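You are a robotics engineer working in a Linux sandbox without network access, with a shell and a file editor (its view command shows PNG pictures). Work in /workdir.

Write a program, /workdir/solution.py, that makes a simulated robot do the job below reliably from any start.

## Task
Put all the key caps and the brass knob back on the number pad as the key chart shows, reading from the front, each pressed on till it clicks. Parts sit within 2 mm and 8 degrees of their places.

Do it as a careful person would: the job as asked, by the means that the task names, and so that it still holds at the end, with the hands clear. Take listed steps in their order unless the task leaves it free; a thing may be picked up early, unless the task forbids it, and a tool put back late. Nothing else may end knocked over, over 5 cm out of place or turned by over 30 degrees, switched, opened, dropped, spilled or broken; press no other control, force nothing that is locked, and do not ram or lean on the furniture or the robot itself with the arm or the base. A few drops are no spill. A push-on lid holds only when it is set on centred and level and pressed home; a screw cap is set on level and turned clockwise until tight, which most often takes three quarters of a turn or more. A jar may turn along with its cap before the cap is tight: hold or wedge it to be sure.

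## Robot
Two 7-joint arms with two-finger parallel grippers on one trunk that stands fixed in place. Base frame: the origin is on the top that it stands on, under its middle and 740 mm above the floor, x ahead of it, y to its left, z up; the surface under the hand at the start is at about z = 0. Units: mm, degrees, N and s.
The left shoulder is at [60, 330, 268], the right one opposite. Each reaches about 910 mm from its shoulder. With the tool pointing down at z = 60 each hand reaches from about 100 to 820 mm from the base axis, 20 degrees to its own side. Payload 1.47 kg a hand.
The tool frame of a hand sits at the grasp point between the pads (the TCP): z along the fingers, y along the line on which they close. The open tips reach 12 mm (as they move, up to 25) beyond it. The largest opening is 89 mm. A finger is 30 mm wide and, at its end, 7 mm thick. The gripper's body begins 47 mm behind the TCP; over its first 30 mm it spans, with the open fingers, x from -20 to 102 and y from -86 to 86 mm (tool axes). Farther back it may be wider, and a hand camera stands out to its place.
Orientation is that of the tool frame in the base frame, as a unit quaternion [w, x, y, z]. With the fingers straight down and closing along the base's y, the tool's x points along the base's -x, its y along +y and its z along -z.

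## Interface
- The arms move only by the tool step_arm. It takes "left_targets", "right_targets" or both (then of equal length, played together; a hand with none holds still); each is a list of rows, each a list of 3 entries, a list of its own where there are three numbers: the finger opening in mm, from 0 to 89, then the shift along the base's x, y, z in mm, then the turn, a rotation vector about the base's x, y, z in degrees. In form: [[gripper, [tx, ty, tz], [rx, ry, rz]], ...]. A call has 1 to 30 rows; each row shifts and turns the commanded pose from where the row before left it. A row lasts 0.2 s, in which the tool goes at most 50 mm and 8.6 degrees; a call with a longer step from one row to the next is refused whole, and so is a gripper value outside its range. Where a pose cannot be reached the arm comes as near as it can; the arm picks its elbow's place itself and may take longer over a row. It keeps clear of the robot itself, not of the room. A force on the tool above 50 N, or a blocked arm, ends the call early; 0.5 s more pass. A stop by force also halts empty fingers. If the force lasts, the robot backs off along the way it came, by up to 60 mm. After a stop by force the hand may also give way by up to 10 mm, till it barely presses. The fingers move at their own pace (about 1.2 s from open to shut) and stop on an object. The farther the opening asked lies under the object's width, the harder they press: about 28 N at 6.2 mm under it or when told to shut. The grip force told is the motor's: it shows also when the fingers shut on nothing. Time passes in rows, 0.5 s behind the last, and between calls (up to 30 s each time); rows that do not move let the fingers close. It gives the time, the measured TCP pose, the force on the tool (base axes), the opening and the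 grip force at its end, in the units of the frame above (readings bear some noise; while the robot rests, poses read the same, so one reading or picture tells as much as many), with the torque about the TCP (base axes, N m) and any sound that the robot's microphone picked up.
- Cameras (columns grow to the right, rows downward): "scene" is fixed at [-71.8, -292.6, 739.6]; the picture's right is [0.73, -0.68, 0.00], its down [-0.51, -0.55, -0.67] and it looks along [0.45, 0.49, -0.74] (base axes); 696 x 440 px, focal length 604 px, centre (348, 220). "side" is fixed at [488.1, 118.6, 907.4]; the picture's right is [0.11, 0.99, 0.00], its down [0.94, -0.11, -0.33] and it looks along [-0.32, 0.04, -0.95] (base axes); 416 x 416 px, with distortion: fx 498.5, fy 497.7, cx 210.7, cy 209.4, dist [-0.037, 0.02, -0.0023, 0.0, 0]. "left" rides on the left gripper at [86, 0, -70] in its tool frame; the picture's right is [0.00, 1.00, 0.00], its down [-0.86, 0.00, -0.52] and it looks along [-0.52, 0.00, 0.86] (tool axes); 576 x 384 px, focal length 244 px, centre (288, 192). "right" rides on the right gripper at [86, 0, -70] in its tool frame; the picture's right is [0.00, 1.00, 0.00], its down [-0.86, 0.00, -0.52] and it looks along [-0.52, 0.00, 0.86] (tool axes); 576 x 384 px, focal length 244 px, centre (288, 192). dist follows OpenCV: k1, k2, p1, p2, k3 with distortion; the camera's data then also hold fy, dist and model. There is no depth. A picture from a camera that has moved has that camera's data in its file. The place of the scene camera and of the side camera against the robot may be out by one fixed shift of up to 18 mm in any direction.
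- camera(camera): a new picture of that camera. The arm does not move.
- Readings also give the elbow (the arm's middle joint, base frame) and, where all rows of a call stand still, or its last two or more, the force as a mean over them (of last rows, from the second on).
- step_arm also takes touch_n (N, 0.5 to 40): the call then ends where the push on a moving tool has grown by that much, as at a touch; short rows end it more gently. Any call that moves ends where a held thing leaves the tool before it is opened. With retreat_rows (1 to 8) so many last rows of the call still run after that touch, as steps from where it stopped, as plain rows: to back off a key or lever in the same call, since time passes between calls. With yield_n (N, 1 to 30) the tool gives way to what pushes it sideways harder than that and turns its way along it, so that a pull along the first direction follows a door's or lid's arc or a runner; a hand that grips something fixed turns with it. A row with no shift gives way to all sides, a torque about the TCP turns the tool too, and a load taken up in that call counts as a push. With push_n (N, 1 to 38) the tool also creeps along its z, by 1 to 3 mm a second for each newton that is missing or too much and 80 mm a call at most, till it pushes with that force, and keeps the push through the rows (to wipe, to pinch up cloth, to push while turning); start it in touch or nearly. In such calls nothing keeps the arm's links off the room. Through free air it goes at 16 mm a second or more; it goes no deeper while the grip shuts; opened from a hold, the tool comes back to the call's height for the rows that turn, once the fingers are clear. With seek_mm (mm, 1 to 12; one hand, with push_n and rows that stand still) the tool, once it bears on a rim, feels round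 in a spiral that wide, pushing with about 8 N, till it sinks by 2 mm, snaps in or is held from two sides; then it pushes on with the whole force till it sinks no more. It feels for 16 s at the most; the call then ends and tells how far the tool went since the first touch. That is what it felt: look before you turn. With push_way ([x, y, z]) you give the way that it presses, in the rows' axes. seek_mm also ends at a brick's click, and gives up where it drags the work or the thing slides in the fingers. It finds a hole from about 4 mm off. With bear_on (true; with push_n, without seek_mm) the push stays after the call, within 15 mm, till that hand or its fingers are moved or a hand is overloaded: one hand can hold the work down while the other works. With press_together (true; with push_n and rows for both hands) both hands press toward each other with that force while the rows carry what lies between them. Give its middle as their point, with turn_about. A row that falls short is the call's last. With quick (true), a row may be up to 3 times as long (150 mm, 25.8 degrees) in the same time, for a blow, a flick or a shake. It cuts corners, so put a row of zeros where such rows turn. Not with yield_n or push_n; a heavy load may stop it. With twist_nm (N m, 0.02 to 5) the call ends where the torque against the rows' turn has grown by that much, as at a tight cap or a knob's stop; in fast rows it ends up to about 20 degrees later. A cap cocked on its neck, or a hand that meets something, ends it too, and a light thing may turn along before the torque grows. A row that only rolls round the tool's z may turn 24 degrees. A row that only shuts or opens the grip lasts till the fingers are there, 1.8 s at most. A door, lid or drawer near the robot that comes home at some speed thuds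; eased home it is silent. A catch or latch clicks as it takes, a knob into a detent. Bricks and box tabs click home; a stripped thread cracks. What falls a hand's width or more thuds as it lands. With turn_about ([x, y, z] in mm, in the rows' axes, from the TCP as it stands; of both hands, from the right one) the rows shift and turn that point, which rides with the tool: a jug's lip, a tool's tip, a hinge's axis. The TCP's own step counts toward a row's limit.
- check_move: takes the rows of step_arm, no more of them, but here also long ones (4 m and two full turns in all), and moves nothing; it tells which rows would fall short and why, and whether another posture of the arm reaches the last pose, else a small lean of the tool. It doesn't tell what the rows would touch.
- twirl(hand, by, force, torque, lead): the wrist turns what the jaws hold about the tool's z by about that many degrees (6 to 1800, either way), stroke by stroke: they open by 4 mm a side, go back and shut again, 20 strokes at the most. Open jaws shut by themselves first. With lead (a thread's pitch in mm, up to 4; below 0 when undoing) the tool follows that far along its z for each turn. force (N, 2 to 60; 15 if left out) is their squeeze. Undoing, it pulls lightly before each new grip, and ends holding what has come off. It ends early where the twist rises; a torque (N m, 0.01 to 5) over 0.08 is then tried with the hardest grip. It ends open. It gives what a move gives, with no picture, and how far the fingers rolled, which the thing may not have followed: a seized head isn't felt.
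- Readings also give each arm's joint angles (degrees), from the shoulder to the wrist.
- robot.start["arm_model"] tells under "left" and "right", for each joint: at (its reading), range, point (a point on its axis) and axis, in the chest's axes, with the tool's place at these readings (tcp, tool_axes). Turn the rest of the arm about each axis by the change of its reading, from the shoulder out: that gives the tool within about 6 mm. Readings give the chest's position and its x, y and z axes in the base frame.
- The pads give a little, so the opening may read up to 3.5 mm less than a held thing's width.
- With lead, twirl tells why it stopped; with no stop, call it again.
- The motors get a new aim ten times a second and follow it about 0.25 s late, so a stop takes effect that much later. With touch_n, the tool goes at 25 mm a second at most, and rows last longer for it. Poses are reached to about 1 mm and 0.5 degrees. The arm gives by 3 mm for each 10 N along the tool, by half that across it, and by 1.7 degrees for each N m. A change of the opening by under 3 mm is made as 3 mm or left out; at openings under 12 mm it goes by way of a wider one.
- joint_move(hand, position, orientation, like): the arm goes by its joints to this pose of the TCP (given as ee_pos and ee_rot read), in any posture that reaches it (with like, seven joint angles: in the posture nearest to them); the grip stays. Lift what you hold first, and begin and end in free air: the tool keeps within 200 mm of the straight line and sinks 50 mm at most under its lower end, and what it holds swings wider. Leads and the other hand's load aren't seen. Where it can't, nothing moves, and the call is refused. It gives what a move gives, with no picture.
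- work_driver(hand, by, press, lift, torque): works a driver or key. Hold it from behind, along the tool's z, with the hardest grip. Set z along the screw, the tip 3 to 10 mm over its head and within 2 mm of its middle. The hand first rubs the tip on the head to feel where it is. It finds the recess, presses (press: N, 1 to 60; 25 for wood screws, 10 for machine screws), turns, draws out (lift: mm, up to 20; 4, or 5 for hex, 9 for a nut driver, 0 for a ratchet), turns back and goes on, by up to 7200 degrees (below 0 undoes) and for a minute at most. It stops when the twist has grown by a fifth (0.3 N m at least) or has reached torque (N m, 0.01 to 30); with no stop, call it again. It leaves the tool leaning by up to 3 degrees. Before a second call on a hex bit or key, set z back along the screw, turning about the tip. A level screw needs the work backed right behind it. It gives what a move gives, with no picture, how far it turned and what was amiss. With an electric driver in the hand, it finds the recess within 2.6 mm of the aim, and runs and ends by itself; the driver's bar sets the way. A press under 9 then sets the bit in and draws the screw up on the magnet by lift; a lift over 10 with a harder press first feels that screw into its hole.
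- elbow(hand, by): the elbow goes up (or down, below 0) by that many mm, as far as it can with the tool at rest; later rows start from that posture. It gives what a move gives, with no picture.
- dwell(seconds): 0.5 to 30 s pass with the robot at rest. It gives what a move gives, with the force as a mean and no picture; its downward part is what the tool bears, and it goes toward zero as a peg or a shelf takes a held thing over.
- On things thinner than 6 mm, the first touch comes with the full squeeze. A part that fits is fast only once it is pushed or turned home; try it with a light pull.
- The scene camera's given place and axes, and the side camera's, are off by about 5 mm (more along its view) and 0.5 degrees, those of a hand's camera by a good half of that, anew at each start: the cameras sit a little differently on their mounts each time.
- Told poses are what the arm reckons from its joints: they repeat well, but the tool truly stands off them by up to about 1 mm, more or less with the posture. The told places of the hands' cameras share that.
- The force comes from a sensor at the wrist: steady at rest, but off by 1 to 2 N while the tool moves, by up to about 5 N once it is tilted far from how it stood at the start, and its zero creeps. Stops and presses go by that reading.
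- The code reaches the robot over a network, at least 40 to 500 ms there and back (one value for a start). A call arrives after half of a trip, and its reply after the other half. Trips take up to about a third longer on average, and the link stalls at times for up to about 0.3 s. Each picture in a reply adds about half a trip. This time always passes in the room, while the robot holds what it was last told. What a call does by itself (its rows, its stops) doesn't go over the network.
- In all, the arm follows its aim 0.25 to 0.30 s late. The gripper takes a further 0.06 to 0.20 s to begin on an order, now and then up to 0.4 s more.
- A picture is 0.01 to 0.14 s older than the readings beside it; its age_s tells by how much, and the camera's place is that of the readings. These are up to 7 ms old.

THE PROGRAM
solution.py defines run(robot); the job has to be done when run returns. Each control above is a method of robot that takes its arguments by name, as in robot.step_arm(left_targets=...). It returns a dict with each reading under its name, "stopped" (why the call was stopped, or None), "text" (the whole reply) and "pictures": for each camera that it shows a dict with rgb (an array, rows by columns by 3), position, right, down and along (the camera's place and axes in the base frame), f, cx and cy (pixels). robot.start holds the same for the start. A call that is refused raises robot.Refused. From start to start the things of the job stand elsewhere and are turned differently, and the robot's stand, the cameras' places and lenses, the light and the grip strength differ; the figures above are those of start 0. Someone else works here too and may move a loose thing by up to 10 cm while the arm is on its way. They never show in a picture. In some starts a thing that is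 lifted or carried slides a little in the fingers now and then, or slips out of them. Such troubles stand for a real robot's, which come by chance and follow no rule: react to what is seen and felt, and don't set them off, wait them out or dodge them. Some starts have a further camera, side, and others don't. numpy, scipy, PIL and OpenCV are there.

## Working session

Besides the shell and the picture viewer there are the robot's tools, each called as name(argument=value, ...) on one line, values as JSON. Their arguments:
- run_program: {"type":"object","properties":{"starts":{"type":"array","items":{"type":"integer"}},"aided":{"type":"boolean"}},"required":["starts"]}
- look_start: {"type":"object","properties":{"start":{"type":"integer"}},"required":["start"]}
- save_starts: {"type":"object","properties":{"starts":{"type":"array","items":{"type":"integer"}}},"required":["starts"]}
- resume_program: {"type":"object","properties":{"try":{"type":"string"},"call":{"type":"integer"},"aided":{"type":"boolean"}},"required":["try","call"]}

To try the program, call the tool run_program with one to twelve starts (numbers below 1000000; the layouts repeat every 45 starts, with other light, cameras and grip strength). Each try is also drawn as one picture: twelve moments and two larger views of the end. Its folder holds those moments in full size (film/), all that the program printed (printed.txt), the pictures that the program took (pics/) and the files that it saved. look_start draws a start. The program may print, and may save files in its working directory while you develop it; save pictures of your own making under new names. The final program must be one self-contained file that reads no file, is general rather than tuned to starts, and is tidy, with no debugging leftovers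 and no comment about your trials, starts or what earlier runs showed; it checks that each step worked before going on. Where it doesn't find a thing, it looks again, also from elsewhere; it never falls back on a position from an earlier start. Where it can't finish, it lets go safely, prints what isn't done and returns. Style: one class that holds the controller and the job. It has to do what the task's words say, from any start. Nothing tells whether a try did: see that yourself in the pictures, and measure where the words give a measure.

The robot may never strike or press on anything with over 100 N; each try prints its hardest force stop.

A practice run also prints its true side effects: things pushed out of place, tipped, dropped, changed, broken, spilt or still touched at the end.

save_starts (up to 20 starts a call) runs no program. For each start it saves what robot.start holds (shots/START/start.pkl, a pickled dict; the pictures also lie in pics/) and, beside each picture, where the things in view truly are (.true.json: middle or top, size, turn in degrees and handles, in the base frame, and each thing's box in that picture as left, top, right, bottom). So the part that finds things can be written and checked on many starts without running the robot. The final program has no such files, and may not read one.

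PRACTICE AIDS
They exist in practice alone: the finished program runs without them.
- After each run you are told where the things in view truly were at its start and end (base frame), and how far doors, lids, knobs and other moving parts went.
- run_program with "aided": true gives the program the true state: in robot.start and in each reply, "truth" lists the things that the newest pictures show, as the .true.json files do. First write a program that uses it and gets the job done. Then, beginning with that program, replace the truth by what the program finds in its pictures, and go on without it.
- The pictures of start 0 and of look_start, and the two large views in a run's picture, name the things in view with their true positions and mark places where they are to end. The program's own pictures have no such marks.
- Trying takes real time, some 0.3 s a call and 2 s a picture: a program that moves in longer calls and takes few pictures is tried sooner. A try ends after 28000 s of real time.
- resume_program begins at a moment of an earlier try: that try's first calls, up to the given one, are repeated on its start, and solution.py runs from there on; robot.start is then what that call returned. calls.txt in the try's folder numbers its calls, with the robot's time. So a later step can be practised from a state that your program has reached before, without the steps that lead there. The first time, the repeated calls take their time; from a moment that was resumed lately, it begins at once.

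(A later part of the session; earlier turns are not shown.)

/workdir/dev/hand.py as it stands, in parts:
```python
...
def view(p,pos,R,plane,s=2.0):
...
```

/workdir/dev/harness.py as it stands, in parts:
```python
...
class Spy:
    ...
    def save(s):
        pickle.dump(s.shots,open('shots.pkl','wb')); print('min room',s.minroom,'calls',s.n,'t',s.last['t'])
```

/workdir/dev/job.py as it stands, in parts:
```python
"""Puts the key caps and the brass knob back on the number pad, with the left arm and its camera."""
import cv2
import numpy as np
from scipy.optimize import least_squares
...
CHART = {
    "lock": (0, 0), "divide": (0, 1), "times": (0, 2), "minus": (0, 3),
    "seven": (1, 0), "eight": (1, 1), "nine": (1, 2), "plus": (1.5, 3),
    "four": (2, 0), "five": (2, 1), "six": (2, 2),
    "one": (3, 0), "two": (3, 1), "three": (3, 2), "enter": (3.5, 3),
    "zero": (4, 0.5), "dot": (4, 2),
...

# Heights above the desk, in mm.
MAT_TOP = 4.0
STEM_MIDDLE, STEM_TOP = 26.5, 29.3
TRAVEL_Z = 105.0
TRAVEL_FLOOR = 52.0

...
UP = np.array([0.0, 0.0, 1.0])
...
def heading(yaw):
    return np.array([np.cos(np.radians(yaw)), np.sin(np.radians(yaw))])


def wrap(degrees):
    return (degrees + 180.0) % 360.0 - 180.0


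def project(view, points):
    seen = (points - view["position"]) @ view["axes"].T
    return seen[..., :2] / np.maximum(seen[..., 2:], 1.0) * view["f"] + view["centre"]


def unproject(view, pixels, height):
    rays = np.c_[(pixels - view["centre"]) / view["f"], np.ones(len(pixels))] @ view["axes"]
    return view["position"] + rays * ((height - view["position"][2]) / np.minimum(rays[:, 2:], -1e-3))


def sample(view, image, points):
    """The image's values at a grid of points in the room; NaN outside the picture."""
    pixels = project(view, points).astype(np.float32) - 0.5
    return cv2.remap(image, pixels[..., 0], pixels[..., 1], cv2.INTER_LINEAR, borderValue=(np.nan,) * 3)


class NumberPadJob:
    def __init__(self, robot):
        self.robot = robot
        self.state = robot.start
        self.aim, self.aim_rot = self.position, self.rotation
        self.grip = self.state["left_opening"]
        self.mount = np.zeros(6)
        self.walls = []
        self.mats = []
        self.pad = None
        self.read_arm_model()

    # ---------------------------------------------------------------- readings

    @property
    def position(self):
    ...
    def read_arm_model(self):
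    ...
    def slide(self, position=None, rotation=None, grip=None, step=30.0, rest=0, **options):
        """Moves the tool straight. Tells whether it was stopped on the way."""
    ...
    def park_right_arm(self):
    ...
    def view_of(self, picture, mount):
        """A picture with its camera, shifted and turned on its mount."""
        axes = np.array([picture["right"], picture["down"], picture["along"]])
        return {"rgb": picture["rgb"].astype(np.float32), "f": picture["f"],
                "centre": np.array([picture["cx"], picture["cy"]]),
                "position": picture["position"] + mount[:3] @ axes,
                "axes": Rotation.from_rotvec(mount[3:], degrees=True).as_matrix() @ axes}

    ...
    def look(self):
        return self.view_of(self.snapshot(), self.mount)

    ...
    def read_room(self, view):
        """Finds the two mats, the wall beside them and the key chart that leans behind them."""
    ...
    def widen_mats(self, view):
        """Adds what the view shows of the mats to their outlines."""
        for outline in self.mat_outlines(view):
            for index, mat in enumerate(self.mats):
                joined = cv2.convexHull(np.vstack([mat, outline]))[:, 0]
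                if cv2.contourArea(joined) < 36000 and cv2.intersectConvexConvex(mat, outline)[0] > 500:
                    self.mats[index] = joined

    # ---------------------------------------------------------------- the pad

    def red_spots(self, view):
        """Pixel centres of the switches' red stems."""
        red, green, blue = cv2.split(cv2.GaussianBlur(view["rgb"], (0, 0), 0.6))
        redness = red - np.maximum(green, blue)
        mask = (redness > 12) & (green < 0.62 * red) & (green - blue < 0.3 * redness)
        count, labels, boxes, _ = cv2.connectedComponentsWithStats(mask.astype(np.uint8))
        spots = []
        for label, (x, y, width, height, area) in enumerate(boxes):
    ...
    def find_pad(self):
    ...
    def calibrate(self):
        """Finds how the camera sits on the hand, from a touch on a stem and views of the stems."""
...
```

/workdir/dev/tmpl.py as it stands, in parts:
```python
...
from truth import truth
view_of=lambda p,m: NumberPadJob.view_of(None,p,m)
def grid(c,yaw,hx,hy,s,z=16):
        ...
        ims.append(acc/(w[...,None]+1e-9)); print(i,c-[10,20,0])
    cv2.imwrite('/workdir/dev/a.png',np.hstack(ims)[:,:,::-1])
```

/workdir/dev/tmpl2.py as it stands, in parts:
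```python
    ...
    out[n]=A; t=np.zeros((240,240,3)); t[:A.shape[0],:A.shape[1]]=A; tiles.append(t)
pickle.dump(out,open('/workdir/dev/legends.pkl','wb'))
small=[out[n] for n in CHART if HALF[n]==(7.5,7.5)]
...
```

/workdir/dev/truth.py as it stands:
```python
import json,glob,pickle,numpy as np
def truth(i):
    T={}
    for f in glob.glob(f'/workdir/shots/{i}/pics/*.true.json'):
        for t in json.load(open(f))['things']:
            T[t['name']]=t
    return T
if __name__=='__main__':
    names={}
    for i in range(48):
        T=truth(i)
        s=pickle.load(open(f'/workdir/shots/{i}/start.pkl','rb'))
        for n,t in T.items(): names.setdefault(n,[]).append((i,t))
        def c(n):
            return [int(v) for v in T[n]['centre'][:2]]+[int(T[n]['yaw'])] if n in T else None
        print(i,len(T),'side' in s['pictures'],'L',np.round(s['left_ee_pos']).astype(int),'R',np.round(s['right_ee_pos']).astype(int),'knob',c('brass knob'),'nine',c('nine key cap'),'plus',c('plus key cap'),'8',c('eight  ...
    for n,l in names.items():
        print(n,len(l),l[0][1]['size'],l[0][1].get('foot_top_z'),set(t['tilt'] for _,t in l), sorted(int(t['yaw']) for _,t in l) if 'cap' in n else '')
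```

```bash
cd /workdir/dev; cat > pack.py <<'E'
"""legends.pkl -> text block"""
import pickle,zlib,base64,cv2,numpy as np,textwrap,json,os
from job import CHART
L=pickle.load(open('/workdir/dev/legends.pkl','rb')); rows=[]
SH=json.load(open('/workdir/dev/shift.json')) if os.path.exists('/workdir/dev/shift.json') else {'nine':[.45,0],'times':[.2,0]}
for n in CHART:
    A=L[n].astype(np.float32); g=A[...,1] if n=='enter' else A.mean(2); H,W=g.shape
    du,dv=SH.get(n,(0,0)); g=cv2.warpAffine(g,np.float32([[1,0,-du*6],[0,1,dv*6]]),(W,H),flags=cv2.INTER_CUBIC,borderMode=cv2.BORDER_REPLICATE)
    hy=96 if n=='plus' else 42
    c=g[H//2-hy:H//2+hy,W//2-42:W//2+42]
    dark=n in('lock','divide','times','minus','plus'); face=np.median(c[3:-3,3:-3])
    d=(c-face) if dark else (face-c); d[:2]=0;d[-2:]=0;d[:,:2]=0;d[:,-2:]=0
    d/=np.percentile(d[3:-3,3:-3],99.3); d[d<.14]=0
    k,l=cv2.connectedComponents((d>0).astype(np.uint8))
    for j in range(1,k):
        if d[l==j].max()<.3: d[l==j]=0
    rows.append(np.round(np.clip(cv2.resize(d,(35,hy*5//6),interpolation=cv2.INTER_AREA),0,1)*7).astype(np.uint8))
S=np.vstack(rows); t=base64.b85encode(zlib.compress(S.tobytes(),9)).decode(); t=base64.b64encode(zlib.compress(S.tobytes(),9)).decode(); print(S.shape,len(t))
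s=open('/workdir/dev/job.py').read(); a=s.index('LEGENDS = """')+13; b=s.index('"""',a)
open('/workdir/dev/job.py','w').write(s[:a]+'\n'+'\n'.join(textwrap.wrap(t,116))+'\n'+s[b:])
cv2.imwrite('/workdir/dev/a.png',cv2.resize(np.hstack([np.pad(r,((0,80-len(r)),(0,1)),constant_values=2) for r in rows])*36,None,fx=2.2,fy=2.2))
E
python - <<'E'
s=open('job.py').read()
s=s.replace('''import cv2
''','''import base64
import zlib

import cv2
''',1)
s=s.replace('''
# Heights above the desk, in mm.
MAT_TOP = 4.0
STEM_MIDDLE, STEM_TOP = 26.5, 29.3
''','''SHAFT = np.array([65.2, -28.5])
KNOB = "knob"
DARK_CAPS = ("lock", "divide", "times", "minus", "plus")
# A part's top face: mm along its legend and across it. A cap's foot is larger by SKIRT.
TOPS = {name: (14.8, 14.8) for name in CHART}
TOPS.update({"zero": (33.8, 14.8), "plus": (14.8, 33.8), "enter": (14.8, 33.8), KNOB: (19.4, 19.4)})
SKIRT = 3.2

# The caps' legends in the chart's order, one below the other, 14 mm square (plus: 32 mm high):
# 2.5 pixels a millimetre, ink from 0 to 7, packed with zlib.
LEGENDS = """
"""

# Heights above the desk, in mm.
MAT_TOP = 4.0
CAP_TOP, KNOB_TOP = 16.0, 19.0
STEM_MIDDLE, STEM_TOP = 26.5, 29.3
SEATED_TOP = 37.0
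''')
s=s.replace('''class NumberPadJob:''','''def top_view(view, image, centre, yaw, size, scale):
    """The level plane through centre as seen from above, with yaw pointing right; scale in pixels a mm."""
    across, down = ((np.arange(round(mm * scale)) - (round(mm * scale) - 1) / 2) / scale for mm in size)
    right, up = np.r_[heading(yaw), 0], np.r_[heading(yaw + 90), 0]
    return np.nan_to_num(sample(view, image, centre + across[:, None] * right - down[:, None, None] * up))


def summit(values, index):
    """Where a parabola through a highest value and its neighbours peaks."""
    if not 0 < index < len(values) - 1:
        return float(index)
    before, top, after = values[index - 1:index + 2]
    return index + 0.5 * (before - after) / min(before - 2 * top + after, -1e-9)


class NumberPadJob:''')
s=s.replace('''        self.pad = None
        self.read_arm_model()
''','''        self.pad = None
        self.tint = np.ones(3, np.float32)
        self.patterns = {}
        self.read_legends()
        self.read_arm_model()
''')
s=s.replace('''        return {"rgb": picture["rgb"].astype(np.float32), "f": picture["f"],
''','''        rgb = picture["rgb"] / self.tint
        return {"rgb": rgb, "grey": rgb.mean(2), "f": picture["f"],
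''')
s=s.replace('''    # ---------------------------------------------------------------- the pad
''','''    def read_tint(self, view):
        """Takes the light's colour from the grey desk around the mats."""
        rims = []
        for mat in self.mats:
            corners = cv2.boxPoints(cv2.minAreaRect(mat))
            rim = np.linspace(corners, np.roll(corners, 1, 0), 25).reshape(-1, 2)
            rims.append(rim + 0.12 * (rim - corners.mean(0)))
        rims = np.array(rims)
        colours = sample(view, view["rgb"], np.dstack([rims, np.zeros(rims.shape[:2])])).reshape(-1, 3)
        colours = colours[colours.mean(1) > 30]
        self.tint *= np.median(colours / colours.mean(1, keepdims=True), 0)

    # ---------------------------------------------------------------- finding the parts

    def read_legends(self):
        ink = np.frombuffer(zlib.decompress(base64.b64decode(LEGENDS)), np.uint8).reshape(-1, 35) / np.float32(7)
        ends = np.cumsum([80 if name == "plus" else 35 for name in CHART])
        self.legends = dict(zip(CHART, np.split(ink, ends[:-1])))

    def pattern(self, name, scale, blur, margin):
        """How a cap's top looks from above, with so many mm around it."""
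        key = name, scale, blur, margin
        if key not in self.patterns:
            face, ink, around = {"enter": (1, 0.6, 0.75)}.get(name, (0.3, 1, 0.3) if name in DARK_CAPS else (1, 0.15, 0.65))
            image = np.full((440, 440), around, np.float32)
            width, height = (round(5 * mm) for mm in TOPS[name])
            image[220 - height:220 + height, 220 - width:220 + width] = face
            legend = cv2.resize(self.legends[name], None, fx=4, fy=4, interpolation=cv2.INTER_CUBIC)
            image[220 - len(legend) // 2:220 + len(legend) // 2, 150:290] += legend * (ink - face)
            image = cv2.GaussianBlur(image, (0, 0), 10 * blur)
            size = [round((mm + 2 * margin) * scale) for mm in TOPS[name]]
            shrink = np.c_[np.eye(2), np.zeros(2)] * scale / 10
            shrink[:, 2] = (np.array(size) - 1) / 2 - 219.5 * scale / 10
            self.patterns[key] = cv2.warpAffine(image, shrink, size)
        return self.patterns[key]

    def match(self, view, image, pattern, scale, centre, yaw, reach):
        """The best place for a pattern within reach of centre: its likeness and the place."""
        size = (np.array(pattern.shape[::-1]) + 2 * round(reach * scale)) / scale
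        scores = cv2.matchTemplate(top_view(view, image, centre, yaw, size, scale), pattern, cv2.TM_CCOEFF_NORMED)
        row, column = np.unravel_index(scores.argmax(), scores.shape)
        right, down = np.array([summit(scores[row], column), summit(scores[:, column], row)]) - round(reach * scale)
        return scores.max(), centre + np.r_[right * heading(yaw) - down * heading(yaw + 90), 0] / scale

    def fit_cap(self, view, name, centre, yaw, reach=2.0, play=9):
        """Lays a cap's legend on the picture near a guess: likeness, middle of the top, yaw."""
        blur = max((0.25, 0.55, 0.9), key=lambda blur: self.match(
            view, view["grey"], self.pattern(name, 4, blur, -0.9), 4, centre, yaw, reach)[0])
        if play:
            rim = self.pattern(name, 4, blur, 0.8 if name in ("enter", "dot", "zero") else -0.4)
            scores = [self.match(view, view["grey"], rim, 4, centre, yaw + by, reach)[0] for by in range(-play, play + 1, 3)]
            yaw = yaw - play + 3 * summit(scores, int(np.argmax(scores)))
        return (*self.match(view, view["grey"], self.pattern(name, 4, blur, -0.9), 4, centre, yaw, reach), yaw)

    def fit_knob(self, view, centre, reach):
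        """Lays the far rim of the knob's top on the picture near a guess: likeness, middle of the top, yaw."""
        away = centre[:2] - view["position"][:2]
        yaw = np.degrees(np.arctan2(away[1], away[0]))
        red, green, blue = cv2.split(view["rgb"])
        brass = np.clip(np.minimum(red, 1.4 * green) - 1.25 * blue, 0, None) / (view["grey"] + 60)
        rows, columns = np.mgrid[-49.5:50, -9.5:50] / 4
        rim = 1 / (1 + np.exp((np.hypot(rows, columns) - TOPS[KNOB][0] / 2) / 0.35))
        ahead = np.r_[5 * heading(yaw), 0]
        score, place = self.match(view, brass, rim.astype(np.float32), 4, centre + ahead, yaw, reach)
        return score, place - ahead, 0.0

    def colour_of(self, view, name, centre, yaw):
        """Hue in degrees and saturation of a part's top."""
        patch = top_view(view, view["rgb"], centre, yaw, np.subtract(TOPS[name], 5), 1)
        hue, saturation, _ = cv2.cvtColor(np.median(patch, (0, 1), keepdims=True), cv2.COLOR_RGB2HSV)[0, 0]
        return hue, saturation

    def looks_like(self, view, name, centre, yaw):
        hue, saturation = self.colour_of(view, name, centre, yaw)
        if name == KNOB:
            return 33 < hue < 64 and saturation > 0.35
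        if name == "enter":
            return hue < 40 and saturation > 0.45
        return saturation < 0.45 and (name in DARK_CAPS or 5 < hue < 90 or saturation < 0.12)

    def legend_guesses(self, view, centre, size):
        """Rough places and turns of whatever resembles a legend in a square around centre."""
        scale, guesses = 1.5, []
        grey = cv2.GaussianBlur(view["grey"], (0, 0), 0.6)
        for yaw in range(0, 90, 10):
            plan = top_view(view, grey, centre, yaw, (size, size), scale)
            for name in set(CHART) - {"enter"}:
                for quarter in range(4):
                    pattern = np.rot90(self.pattern(name, scale, 0.7, 1.2 if name == "dot" else 0), quarter)
                    _, score, _, corner = cv2.minMaxLoc(cv2.matchTemplate(plan, pattern, cv2.TM_CCOEFF_NORMED))
                    right, down = (corner + np.array(pattern.shape[::-1]) / 2 - len(plan) / 2) / scale
                    place = centre + np.r_[right * heading(yaw) - down * heading(yaw + 90), 0]
                    guesses.append((score, name, place, yaw + 90 * quarter))
        kept = []
        for score, name, place, yaw in sorted(guesses, key=lambda guess: -guess[0]):
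            near = [guess for guess in kept if np.linalg.norm(guess[1] - place) < 6]
            known = any(other == name and abs(wrap(yaw - angle)) < 25 for other, _, angle in near)
            if score > 0.55 and len(near) < 6 and not known:
                kept.append((name, place, yaw))
        return kept

    def coloured_blobs(self, view, centre, size):
        """Middles and long axes of the orange or yellow things of a part's size in a square around centre."""
        hue, saturation, value = cv2.split(cv2.cvtColor(
            top_view(view, cv2.GaussianBlur(view["rgb"], (0, 0), 0.7), centre, 0, (size, size), 2), cv2.COLOR_RGB2HSV))
        mask = ((hue > 8) & (hue < 64) & (saturation > 0.42) & (value > 35)).astype(np.uint8)
        blobs = []
        for contour in cv2.findContours(cv2.morphologyEx(mask, cv2.MORPH_OPEN, np.ones((7, 7))),
                                        cv2.RETR_EXTERNAL, cv2.CHAIN_APPROX_SIMPLE)[0]:
            moments = cv2.moments(contour)
            if 150 < moments["m00"] / 4 < 1500:
                right, down = (np.array([moments["m10"], moments["m01"]]) / moments["m00"] + 0.5 - len(mask) / 2) / 2
                axis = -np.degrees(np.arctan2(2 * moments["mu11"], moments["mu20"] - moments["mu02"])) / 2
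                blobs.append((centre + (right, -down, 0), axis, moments["m00"] / 4))
        return blobs

    def parts_in(self, view, spot, size):
        """The upright parts in a square around a spot on the desk, by name: likeness, middle of the top, yaw."""
        centre = np.r_[spot, CAP_TOP]
        fits = [(*self.fit_cap(view, name, place, yaw), name) for name, place, yaw in self.legend_guesses(view, centre, size)]
        for place, axis, area in self.coloured_blobs(view, centre - 6.3 * UP, size):
            if area > 520:
                fits += [(*self.fit_cap(view, "enter", place + 6.3 * UP, axis + side, 1.6, 15), "enter") for side in (-90, 90)]
            pixel = project(view, place[None])
            fits.append((*self.fit_knob(view, unproject(view, pixel, KNOB_TOP)[0], 7), KNOB))
        parts = {}
        for score, place, yaw, name in sorted(fits, key=lambda fit: -fit[0]):
            column, row = project(view, place)
            clear = 12 < column < view["grey"].shape[1] - 12 and 12 < row < 0.58 * len(view["grey"])
            taken = any(np.linalg.norm(place - other) < 14 for _, other, _ in parts.values())
            if score > self.LEAST and clear and not taken and name not in parts and self.looks_like(view, name, place, yaw):
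                parts[name] = score, place, yaw
        return parts

    LEAST = 0.5

    # ---------------------------------------------------------------- the pad
''')
open('job.py','w').write(s)
s=open('tmpl.py').read()
s=s.replace("view_of=lambda p,m: NumberPadJob.view_of(None,p,m)","class _T: tint=np.ones(3,np.float32)\nview_of=lambda p,m: NumberPadJob.view_of(_T,p,m)")
open('tmpl.py','w').write(s)
E
python pack.py
cat > t_det.py <<'E'
import sys; sys.path.insert(0,'/workdir/dev')
from job import *
import pickle,time,re
from truth import truth
class Fake:
    def __init__(s,i): s.start=pickle.load(open(f'/workdir/shots/{i%45}/start.pkl','rb'))
def load(run):
    i=int(run.split('start')[1]); S=pickle.load(open(f'/workdir/runs/{run}/shots.pkl','rb')); j=NumberPadJob(Fake(i)); j.walls.append((np.array([0,-1.,0]),250))
    j.mount=S[-1]['mount']; j.pad=S[-1]['pad']; v=j.view_of(j.state['pictures']['left'],j.mount); j.read_room(v)
    for s in S[:9]: j.widen_mats(j.view_of(s['pic'],j.mount))
    j.read_tint(j.view_of(S[0]['pic'],j.mount)); return i,j,S
if __name__=='__main__':
  for run in sys.argv[1:]:
    i,j,S=load(run); T=truth(i%45); print(run,j.tint); good={}; bad=[]; t0=time.time(); n=0
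    for k,s in enumerate(S):
        if s['tag']!='survey': continue
        v=j.view_of(s['pic'],j.mount); spot=unproject(v,np.array([[288,125.]]),16)[0,:2]; n+=1
        for name,(sc,p,yaw) in j.parts_in(v,spot,240).items():
            t=T.get('brass knob' if name=='knob' else name+' key cap')
            ok=(np.linalg.norm(p[:2]-t['centre'][:2])<4 and(name=='knob' or abs(wrap(yaw-t['yaw']))<12)) if t else min(np.linalg.norm(p[:2]-t['centre'][:2]) for t in T.values())>15 and min(abs(cv2.pointPolygonTest(m,tuple(p[:2]),True)) if cv2.pointPolygonTest(m,tuple(p[:2]),False)<0 else 0 for m in j.mats)==0
            if ok: good.setdefault(name,[]).append('%d'%(sc*100)+('/%+d'%round(wrap(yaw-t['yaw'])) if t and name!='knob' else ''))
            else: bad.append((k,name,round(float(sc),2),p[:2].astype(int).tolist()))
    print(' ',{n:' '.join(good.get(n,[])) for n in TOPS}); print('  bad',[b for b in bad if b[2]>.6],round((time.time()-t0)/n,1),'s')
E
python t_det.py 010_start3 010_start13 010_start30
```

```text
(640, 35) 3636
010_start3 [1.0196801 1.0067393 0.9736518]
  {'lock': '93/+0 94/+0', 'divide': '97/-1 97/-1 93/-1', 'times': '97/+0 98/+0', 'minus': '97/+1 98/+1', 'seven': '95/+0 95/+0', 'eight': '97/+1 96/+1 96/+1', 'nine': '97/+0 97/+0', 'plus': '97/+0', 'four': '97/+1 96/+0', 'five': '96/+1 95/+0', 'six': '94/+0 95/+0 97/+0', 'one': '95/+1 95/+0 93/+0', 'two': '94/+0', 'three': '', 'enter': '90/+0 89/+0', 'zero': '95 95', 'dot': '93 94', 'knob': '98'}
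  bad [(9, 'divide', 0.72, [230, 344]), (12, 'three', 0.76, [361, 398]), (15, 'eight', 0.78, [265, 266]), (15, 'three', 0.72, [494, 371]), (15, 'seven', 0.68, [312, 185]), (18, 'three', 0.81, [263, -58]), (18, 'zero', 0.78, [395, -56]), (18, 'two', 0.74, [279, -58]), (18, 'four', 0.7, [279, 100]), (18, 'times', 0.67, [253, -10]), (21, 'nine', 0.83, [299, 141]), (21, 'six', 0.8, [288, 131]), (21, 'zero', 0.78, [323, -57]), (21, 'two', 0.77, [443, -58]), (21, 'four', 0.74, [326, 130]), (21, 'times', 0.65, [286, 107]), (24, 'six', 0.83, [365, 141]), (24, 'three', 0.82, [419, -58]), (24, 'five', 0.8, [472, -57]), (24, 'nine', 0.8, [354, 131]), (24, 'two', 0.77, [448, -58]), (24, 'seven', 0.73, [509, -58]), (24, 'zero', 0.71, [336, 139]), (24, 'times', 0.65, [391, 108]), (24, 'lock', 0.61, [387, 139])] 2.4 s
010_start13 [1.0493299 1.0142801 0.9361693]
  {'lock': '94/+0 95/+0 96/+0', 'divide': '98/+0 97/+0 96/+0', 'times': '98/+0 97/+0', 'minus': '97/+0 98/+0', 'seven': '96/+0 94/+0', 'eight': '97/+0 97/-1 96/+0', 'nine': '96/+0 97/+0', 'plus': '93/+0 97/+0', 'four': '96/+0 97/+0 87/-5', 'five': '97/+0 94/+0', 'six': '95/-1 96/+0 96/+0', 'one': '96/+0 94/+0', 'two': '93/+0 94/+0', 'three': '96/-1', 'enter': '89/+0 89/+0', 'zero': '95 93', 'dot': '92 92', 'knob': '98'}
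  bad [(9, 'nine', 0.84, [114, 331]), (9, 'one', 0.78, [299, 510]), (9, 'three', 0.77, [269, 509]), (9, 'divide', 0.66, [211, 431]), (9, 'two', 0.66, [265, 444]), (12, 'minus', 0.7, [210, 432]), (12, 'seven', 0.65, [277, 317]), (15, 'eight', 0.8, [220, 346]), (15, 'three', 0.77, [453, 357]), (15, 'one', 0.76, [455, 422]), (15, 'divide', 0.69, [212, 431]), (15, 'plus', 0.68, [227, 433]), (18, 'one', 0.83, [269, -26]), (18, 'three', 0.8, [344, -21]), (18, 'four', 0.79, [317, -23]), (18, 'two', 0.75, [240, -28]), (18, 'zero', 0.75, [386, -18]), (18, 'times', 0.73, [228, 73]), (18, 'nine', 0.65, [172, 61]), (18, 'lock', 0.62, [179, 40]), (18, 'minus', 0.62, [263, 139]), (21, 'nine', 0.84, [274, 174]), (21, 'six', 0.83, [303, 165]), (21, 'four', 0.81, [446, 19]), (21, 'times', 0.76, [308, 31]), (21, 'zero', 0.75, [387, -18]), (21, 'two', 0.74, [417, -16]), (21, 'lock', 0.69, [239, 155]), (24, 'six', 0.86, [311, 176]), (24, 'nine', 0.86, [488, -13]), (24, 'five', 0.8, [330, 167]), (24, 'two', 0.78, [451, -15]), (24, 'four', 0.77, [450, 25]), (24, 'zero', 0.74, [371, -20]), (24, 'seven', 0.74, [437, -17]), (24, 'times', 0.73, [362, 51])] 2.4 s
010_start30 [1.031773   1.0052934  0.96235764]
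  {'lock': '93/+0 94/+0', 'divide': '92/+1 93/+1 94/+1', 'times': '95/+0 98/+0', 'minus': '97/+0 97/+0', 'seven': '95/+0 94/+0', 'eight': '93/+5 96/+0 96/+0', 'nine': '94/+0 97/+0', 'plus': '95/+0', 'four': '95/+0 96/+1', 'five': '97/-1 95/+0', 'six': '96/+1 96/+0', 'one': '96/+0 95/+0', 'two': '94/+0', 'three': '97/+0', 'enter': '87/+0 91/+0', 'zero': '96 97', 'dot': '92 94 96', 'knob': '96'}
  bad [(9, 'eight', 0.84, [310, 164]), (9, 'one', 0.75, [252, 184]), (9, 'six', 0.73, [204, 193]), (9, 'divide', 0.7, [273, 358]), (9, 'two', 0.68, [259, 204]), (9, 'minus', 0.61, [282, 192]), (9, 'seven', 0.61, [228, 220]), (12, 'eight', 0.83, [423, 342]), (12, 'one', 0.78, [271, 206]), (12, 'divide', 0.66, [304, 223]), (15, 'one', 0.77, [285, 205]), (15, 'three', 0.69, [471, 276]), (15, 'zero', 0.68, [444, 237]), (15, 'seven', 0.68, [387, 198]), (15, 'divide', 0.65, [461, 323]), (15, 'minus', 0.61, [499, 307]), (18, 'one', 0.84, [250, -86]), (18, 'zero', 0.81, [362, -94]), (18, 'times', 0.74, [309, -78]), (18, 'two', 0.67, [277, 73]), (21, 'nine', 0.85, [293, 112]), (21, 'three', 0.82, [437, -100]), (21, 'zero', 0.81, [383, -96]), (21, 'four', 0.73, [280, 102]), (21, 'times', 0.68, [448, -81]), (24, 'six', 0.85, [330, 109]), (24, 'four', 0.8, [444, -101]), (24, 'zero', 0.79, [468, -102]), (24, 'five', 0.77, [511, -62]), (24, 'times', 0.75, [350, 107]), (24, 'seven', 0.69, [471, -55]), (24, 'two', 0.66, [403, 63]), (24, 'nine', 0.66, [498, -51])] 2.4 s
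```

View /workdir/dev/a.png

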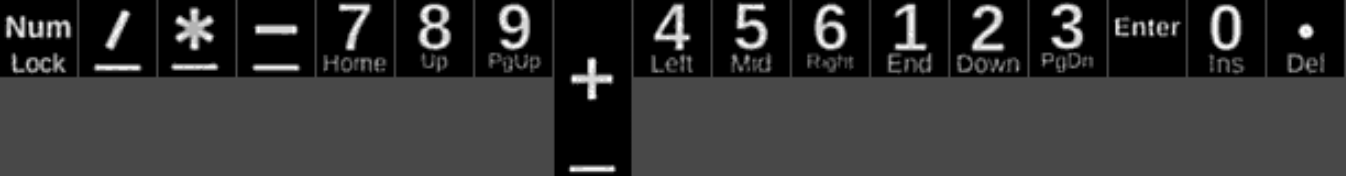

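```bash
cd /workdir; cat > solution.py <<'E'
import sys
sys.path.insert(0,'/workdir/dev')
from job import *
from harness import Spy
def run(robot):
    spy=Spy(robot); j=spy.job=NumberPadJob(spy)
    try:
        j.park_right_arm(); j.slide(grip=0,rest=2)
        j.read_room(j.view_of(robot.start['pictures']['left'],j.mount))
        j.find_pad(); print('pad',j.pad); spy.tag='cal'; j.calibrate()
        print([int(cv2.contourArea(m)) for m in j.mats])
        for mat in j.mats:
            c=(mat.max(0)+mat.min(0))/2
            for a in(-70,0,70):
                spy.tag='survey'
                if j.face(c+a*heading(j.ahead)): j.look()
                else: print('no room')
    finally: spy.save()
E
```

```text
(no output)
```

run_program(starts=[4,20,11,22,35], aided=true)

```text
start 4: the program ran to its end; ended at 77 s after 48 calls; force stops 0; side effects: none; picture: runs/011_start4/film.png
truly, at the start (base frame, mm): brass knob middle [268.0, 82.0, 12.0], turned 95.0 degrees; lock key cap middle [245.0, 477.0, 10.0], turned -90.0 degrees; divide key cap middle [330.0, 133.0, 10.0], turned -91.0 degrees; times key cap middle [318.0, 443.0, 10.0], turned -80.0 degrees; minus key cap middle [396.0, 139.0, 10.0], turned -80.0 degrees; seven key cap middle [334.0, 87.0, 10.0], turned -175.0 degrees; eight key cap middle [399.0, 93.0, 10.0], turned 5.0 degrees; nine key cap middle [314.0, 503.0, 10.0], turned 167.0 degrees; plus key cap middle [180.0, 465.0, 10.0], turned -80.0 degrees; four key cap middle [188.0, 420.0, 10.0], turned -74.0 degrees; five key cap middle [264.0, 128.0, 10.0], turned -75.0 degrees; six key cap middle [253.0, 431.0, 10.0], turned -68.0 degrees; one key cap middle [326.0, 179.0, 10.0], turned -77.0 degrees;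 two key cap middle [326.0, 397.0, 10.0], turned -88.0 degrees; three key cap middle [379.0, 197.0, 10.0], turned -84.0 degrees; enter key cap middle [268.0, 185.0, 10.0], turned 115.0 degrees
truly, at the end (base frame, mm): brass knob middle [268.0, 82.0, 12.0], turned 95.0 degrees; lock key cap middle [245.0, 477.0, 10.0], turned -90.0 degrees; divide key cap middle [330.0, 133.0, 10.0], turned -91.0 degrees; times key cap middle [318.0, 443.0, 10.0], turned -80.0 degrees; minus key cap middle [396.0, 139.0, 10.0], turned -80.0 degrees; seven key cap middle [334.0, 87.0, 10.0], turned -175.0 degrees; eight key cap middle [399.0, 93.0, 10.0], turned 5.0 degrees; nine key cap middle [314.0, 503.0, 10.0], turned 167.0 degrees; plus key cap middle [180.0, 465.0, 10.0], turned -80.0 degrees; four key cap middle [188.0, 420.0, 10.0], turned -74.0 degrees; five key cap middle [264.0, 128.0, 10.0], turned -75.0 degrees; six key cap middle [253.0, 431.0, 10.0], turned -68.0 degrees; one key cap middle [326.0, 179.0, 10.0], turned -77.0 degrees; two key cap middle [326.0, 397.0, 10.0], turned -88.0 degrees; three key cap middle [379.0, 197.0, 10.0], turned -84.0 degrees; enter key cap middle [268.0, 185.0, 10.0], turned 115.0 degrees
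pad [308.55 278.58   0.     5.  ]
calib [ -1.31  -0.81  -1.68  -0.05   0.01  -0.02 306.01 278.99   4.75] [ 0.5  0.6 -0.1  0. ] 0.27 [17, 16, 17, 17, 17, 17, 17, 17]
[28804, 28908]
min room 33 calls 48 t 77.2

start 20: the program ran to its end; ended at 74 s after 45 calls; force stops 0; side effects: none; picture: runs/011_start20/film.png
truly, at the start (base frame, mm): brass knob middle [255.0, -43.0, 12.0], turned 86.0 degrees; lock key cap middle [301.0, 358.0, 10.0], turned -110.0 degrees; divide key cap middle [324.0, -2.0, 10.0], turned -100.0 degrees; times key cap middle [375.0, 311.0, 10.0], turned -170.0 degrees; minus key cap middle [396.0, -18.0, 10.0], turned -40.0 degrees; seven key cap middle [321.0, -47.0, 10.0], turned 176.0 degrees; eight key cap middle [387.0, -52.0, 10.0], turned -4.0 degrees; nine key cap middle [366.0, 346.0, 10.0], turned -10.0 degrees; plus key cap middle [236.0, 369.0, 10.0], turned -100.0 degrees; four key cap middle [239.0, 331.0, 10.0], turned -170.0 degrees; five key cap middle [258.0, 3.0, 10.0], turned -84.0 degrees; six key cap middle [311.0, 307.0, 10.0], turned 40.0 degrees; one key cap middle [327.0, 44.0, 10.0], turned -86.0 degrees; two key cap middle [350.0, 256.0, 10.0], turned -108.0 degrees; three key cap middle [393.0, 40.0, 10.0], turned -106.0 degrees; enter key cap middle [261.0, 49.0, 10.0], turned -94.0 degrees
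truly, at the end (base frame, mm): brass knob middle [255.0, -43.0, 12.0], turned 86.0 degrees; lock key cap middle [301.0, 358.0, 10.0], turned -110.0 degrees; divide key cap middle [324.0, -2.0, 10.0], turned -100.0 degrees; times key cap middle [375.0, 311.0, 10.0], turned -170.0 degrees; minus key cap middle [396.0, -18.0, 10.0], turned -40.0 degrees; seven key cap middle [321.0, -47.0, 10.0], turned 176.0 degrees; eight key cap middle [387.0, -52.0, 10.0], turned -4.0 degrees; nine key cap middle [366.0, 346.0, 10.0], turned -10.0 degrees; plus key cap middle [236.0, 369.0, 10.0], turned -100.0 degrees; four key cap middle [239.0, 331.0, 10.0], turned -170.0 degrees; five key cap middle [258.0, 3.0, 10.0], turned -84.0 degrees; six key cap middle [311.0, 307.0, 10.0], turned 40.0 degrees; one key cap middle [327.0, 44.0, 10.0], turned -86.0 degrees; two key cap middle [350.0, 256.0, 10.0], turned -108.0 degrees; three key cap middle [393.0, 40.0, 10.0], turned -106.0 degrees; enter key cap middle [261.0, 49.0, 10.0], turned -94.0 degrees
pad [324.76 146.19   0.    -3.  ]
calib [ -3.93  -2.03  -4.96   0.21  -0.35  -0.21 320.82 145.18  -3.93] [0.  0.1 0.  0. ] 0.33 [17, 16, 17, 16, 17, 13, 17, 16]
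[30417, 29840]
min room 42 calls 45 t 74.0

start 11: the program ran to its end; ended at 86 s after 48 calls; force stops 0; side effects: none; picture: runs/011_start11/film.png
truly, at the start (base frame, mm): brass knob middle [231.0, 280.0, 12.0], turned 96.0 degrees; lock key cap middle [170.0, 676.0, 10.0], turned -75.0 degrees; divide key cap middle [292.0, 332.0, 10.0], turned -90.0 degrees; times key cap middle [236.0, 672.0, 10.0], turned -156.0 degrees; minus key cap middle [358.0, 339.0, 10.0], turned -79.0 degrees; seven key cap middle [276.0, 291.0, 10.0], turned 66.0 degrees; eight key cap middle [363.0, 293.0, 10.0], turned 6.0 degrees; nine key cap middle [213.0, 709.0, 10.0], turned 161.0 degrees; plus key cap middle [110.0, 648.0, 10.0], turned -65.0 degrees; four key cap middle [130.0, 607.0, 10.0], turned -59.0 degrees; five key cap middle [227.0, 326.0, 10.0], turned -74.0 degrees; six key cap middle [189.0, 634.0, 10.0], turned -53.0 degrees; one key cap middle [288.0, 378.0, 10.0], turned -76.0 degrees; two key cap middle [248.0, 631.0, 10.0], turned 105.0 degrees; three key cap middle [353.0, 384.0, 10.0], turned -96.0 degrees; enter key cap middle [222.0, 371.0, 10.0], turned -84.0 degrees
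truly, at the end (base frame, mm): brass knob middle [231.0, 280.0, 12.0], turned 96.0 degrees; lock key cap middle [170.0, 676.0, 10.0], turned -75.0 degrees; divide key cap middle [292.0, 332.0, 10.0], turned -90.0 degrees; times key cap middle [236.0, 672.0, 10.0], turned -156.0 degrees; minus key cap middle [358.0, 339.0, 10.0], turned -79.0 degrees; seven key cap middle [276.0, 291.0, 10.0], turned 66.0 degrees; eight key cap middle [363.0, 293.0, 10.0], turned 6.0 degrees; nine key cap middle [213.0, 709.0, 10.0], turned 161.0 degrees; plus key cap middle [110.0, 648.0, 10.0], turned -65.0 degrees; four key cap middle [130.0, 607.0, 10.0], turned -59.0 degrees; five key cap middle [227.0, 326.0, 10.0], turned -74.0 degrees; six key cap middle [189.0, 634.0, 10.0], turned -53.0 degrees; one key cap middle [288.0, 378.0, 10.0], turned -76.0 degrees; two key cap middle [248.0, 631.0, 10.0], turned 105.0 degrees; three key cap middle [353.0, 384.0, 10.0], turned -96.0 degrees; enter key cap middle [222.0, 371.0, 10.0], turned -84.0 degrees
pad [265.91 478.97   0.     5.  ]
calib [  0.91  -1.75   4.24   0.06  -0.09  -0.12 266.03 477.18   5.55] [0.4 0.3 0.2 0.3] 0.24 [17, 16, 17, 17, 17, 16, 17, 17]
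[30203, 29659]
min room 32 calls 48 t 85.4

start 22: the program ran to its end; ended at 78 s after 45 calls; force stops 0; side effects: none; picture: runs/011_start22/film.png
truly, at the start (base frame, mm): brass knob middle [224.0, 60.0, 12.0], turned 91.0 degrees; lock key cap middle [280.0, 482.0, 10.0], turned -172.0 degrees; divide key cap middle [289.0, 108.0, 10.0], turned -95.0 degrees; times key cap middle [330.0, 427.0, 10.0], turned -90.0 degrees; minus key cap middle [355.0, 110.0, 10.0], turned -84.0 degrees; seven key cap middle [290.0, 62.0, 10.0], turned -179.0 degrees; eight key cap middle [356.0, 64.0, 10.0], turned 1.0 degrees; nine key cap middle [339.0, 489.0, 10.0], turned 178.0 degrees; plus key cap middle [185.0, 482.0, 10.0], turned -144.0 degrees; four key cap middle [198.0, 426.0, 10.0], turned -84.0 degrees; five key cap middle [223.0, 106.0, 10.0], turned -79.0 degrees; six key cap middle [266.0, 445.0, 10.0], turned -52.0 degrees; one key cap middle [288.0, 154.0, 10.0], turned -81.0 degrees; two key cap middle [330.0, 381.0, 10.0], turned -98.0 degrees; three key cap middle [354.0, 156.0, 10.0], turned -101.0 degrees; enter key cap middle [222.0, 152.0, 10.0], turned -89.0 degrees
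truly, at the end (base frame, mm): brass knob middle [224.0, 60.0, 12.0], turned 91.0 degrees; lock key cap middle [280.0, 482.0, 10.0], turned -172.0 degrees; divide key cap middle [289.0, 108.0, 10.0], turned -95.0 degrees; times key cap middle [330.0, 427.0, 10.0], turned -90.0 degrees; minus key cap middle [355.0, 110.0, 10.0], turned -84.0 degrees; seven key cap middle [290.0, 62.0, 10.0], turned -179.0 degrees; eight key cap middle [356.0, 64.0, 10.0], turned 1.0 degrees; nine key cap middle [339.0, 489.0, 10.0], turned 178.0 degrees; plus key cap middle [185.0, 482.0, 10.0], turned -144.0 degrees; four key cap middle [198.0, 426.0, 10.0], turned -84.0 degrees; five key cap middle [223.0, 106.0, 10.0], turned -79.0 degrees; six key cap middle [266.0, 445.0, 10.0], turned -52.0 degrees; one key cap middle [288.0, 154.0, 10.0], turned -81.0 degrees; two key cap middle [330.0, 381.0, 10.0], turned -98.0 degrees; three key cap middle [354.0, 156.0, 10.0], turned -101.0 degrees; enter key cap middle [222.0, 152.0, 10.0], turned -89.0 degrees
pad [283.04 252.28   0.     3.  ]
calib [ -3.14  -1.8   -2.    -0.16   0.22   0.09 285.92 256.49   2.49] [0.5 0.4 0.2 0.4] 0.25 [0, 0, 17, 17, 17, 17, 17, 17]
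[29967, 30058]
min room 45 calls 45 t 78.0

start 35: the program ran to its end; ended at 73 s after 45 calls; force stops 0; side effects: none; picture: runs/011_start35/film.png
truly, at the start (base frame, mm): brass knob middle [262.0, 4.0, 12.0], turned 88.0 degrees; lock key cap middle [242.0, 404.0, 10.0], turned -85.0 degrees; divide key cap middle [329.0, 48.0, 10.0], turned -98.0 degrees; times key cap middle [319.0, 389.0, 10.0], turned -96.0 degrees; minus key cap middle [405.0, 57.0, 10.0], turned -20.0 degrees; seven key cap middle [328.0, 2.0, 10.0], turned 178.0 degrees; eight key cap middle [394.0, 0.0, 10.0], turned -2.0 degrees; nine key cap middle [306.0, 422.0, 10.0], turned 15.0 degrees; plus key cap middle [178.0, 387.0, 10.0], turned -75.0 degrees; four key cap middle [190.0, 343.0, 10.0], turned -69.0 degrees; five key cap middle [263.0, 50.0, 10.0], turned -82.0 degrees; six key cap middle [254.0, 360.0, 10.0], turned -63.0 degrees; one key cap middle [331.0, 94.0, 10.0], turned -84.0 degrees; two key cap middle [350.0, 320.0, 10.0], turned -123.0 degrees; three key cap middle [397.0, 92.0, 10.0], turned -104.0 degrees; enter key cap middle [265.0, 96.0, 10.0], turned -92.0 degrees
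truly, at the end (base frame, mm): brass knob middle [262.0, 4.0, 12.0], turned 88.0 degrees; lock key cap middle [242.0, 404.0, 10.0], turned -85.0 degrees; divide key cap middle [329.0, 48.0, 10.0], turned -98.0 degrees; times key cap middle [319.0, 389.0, 10.0], turned -96.0 degrees; minus key cap middle [405.0, 57.0, 10.0], turned -20.0 degrees; seven key cap middle [328.0, 2.0, 10.0], turned 178.0 degrees; eight key cap middle [394.0, 0.0, 10.0], turned -2.0 degrees; nine key cap middle [306.0, 422.0, 10.0], turned 15.0 degrees; plus key cap middle [178.0, 387.0, 10.0], turned -75.0 degrees; four key cap middle [190.0, 343.0, 10.0], turned -69.0 degrees; five key cap middle [263.0, 50.0, 10.0], turned -82.0 degrees; six key cap middle [254.0, 360.0, 10.0], turned -63.0 degrees; one key cap middle [331.0, 94.0, 10.0], turned -84.0 degrees; two key cap middle [350.0, 320.0, 10.0], turned -123.0 degrees; three key cap middle [397.0, 92.0, 10.0], turned -104.0 degrees; enter key cap middle [265.0, 96.0, 10.0], turned -92.0 degrees
pad [323.02 194.66   0.    -3.  ]
calib [ -0.59  -1.86   2.92   0.18  -0.01   0.02 322.32 195.1   -2.13] [0.2 0.1 0.2 0.2] 0.31 [17, 16, 17, 17, 17, 17, 17, 17]
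[29991, 29280]
min room 56 calls 45 t 72.7
```

```bash
cd /workdir; python - <<'E'
import pickle,cv2,numpy as np
def g(i,k): return pickle.load(open(f'runs/011_start{i}/shots.pkl','rb'))[k]['pic']['rgb'][:250,60:516,::-1]
ims=[g(22,2),g(22,4),g(22,13),g(4,13),g(20,13),g(11,10)]
cv2.imwrite('dev/a.png',np.vstack([np.hstack(ims[:3]),np.hstack(ims[3:])]))
E
python dev/t_det.py 011_start4 011_start20 011_start11 011_start22 011_start35 | sed 's/bad \[.*\]/bad/' 
```

```text
011_start4 [1.110823   0.98105824 0.9106636 ]
  {'lock': '98/+0 98/+0', 'divide': '99/+0 99/+0 98/-1', 'times': '89/+2 98/+0', 'minus': '98/+0 98/+0', 'seven': '98/+0 98/+0', 'eight': '97/-1', 'nine': '92/+2 97/+2', 'plus': '98/+0', 'four': '97/+0 98/-1', 'five': '97/-1 98/+0', 'six': '97/+1 97/-1', 'one': '97/+0 99/+0', 'two': '97/+1', 'three': '97/+0 98/+0', 'enter': '94/+0', 'zero': '94 96 81', 'dot': '97 97', 'knob': '98 98'}
  bad 2.0 s
011_start20 [0.9845064 1.0121669 1.0018423]
  {'lock': '92/+0 96/+0', 'divide': '94/+1 93/+1 94/+1', 'times': '96/-1 97/-1', 'minus': '93/-1 92/-1', 'seven': '95/+0 92/+1', 'eight': '95/+5 95/-1 94/+0', 'nine': '96/-1 97/+0', 'plus': '97/+0', 'four': '97/+0 97/+0', 'five': '96/+0 96/-1', 'six': '94/+0 95/-1 97/+0', 'one': '97/+0 96/+1', 'two': '95/+0', 'three': '', 'enter': '89/+0 90/+0', 'zero': '97 96', 'dot': '95 97', 'knob': ''}
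  bad 2.4 s
011_start11 [1.0058069 1.0142715 0.9796822]
  {'lock': '98/+0 97/+0', 'divide': '98/+0 98/+0 98/+0', 'times': '98/-1 98/+0', 'minus': '98/+0 99/+0', 'seven': '97/+0 97/+0', 'eight': '98/+0', 'nine': '96/+1 97/+1', 'plus': '98/+0 84/+6', 'four': '97/+0 97/+0', 'five': '95/-1 97/-1', 'six': '94/-1 96/-1 98/-1', 'one': '97/+0 96/-1', 'two': '97/+1 97/+0', 'three': '96/+0 97/-1', 'enter': '78/+0', 'zero': '97 96 71', 'dot': '97 96', 'knob': '98 99'}
  bad 2.0 s
011_start22 [0.98917174 1.0217843  0.98875976]
  {'lock': '94/-1 96/+0', 'divide': '98/+1 97/+1 98/+0', 'times': '98/+0 98/+0', 'minus': '97/+0 98/+1', 'seven': '94/+0 95/+0 92/+0', 'eight': '95/+1 96/+1', 'nine': '96/+1 97/+1', 'plus': '97/+0', 'four': '95/+0 98/+0', 'five': '96/+0 95/+0', 'six': '96/+1 97/+0 98/+0', 'one': '98/+0 97/+1 97/+1', 'two': '96/+0', 'three': '97/+0 97/+0', 'enter': '80/+0 78/+0', 'zero': '96 98 84', 'dot': '95 96', 'knob': '99 98'}
  bad 1.9 s
011_start35 [0.99034935 1.0143526  0.9988574 ]
  {'lock': '97/+0 98/+0', 'divide': '98/-1 97/-1 99/-1', 'times': '98/+0 99/+0', 'minus': '89/+11', 'seven': '98/+0 96/+0', 'eight': '95/+3 98/+1 97/+1', 'nine': '98/+0 98/-1', 'plus': '89/+0', 'four': '97/+0 98/+0', 'five': '98/+0 96/+0', 'six': '96/+0 98/+0 97/-1', 'one': '96/+0 97/+1', 'two': '96/+0', 'three': '', 'enter': '87/+0 91/+0', 'zero': '95 97', 'dot': '97 98', 'knob': '98'}
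  bad 2.3 s
```

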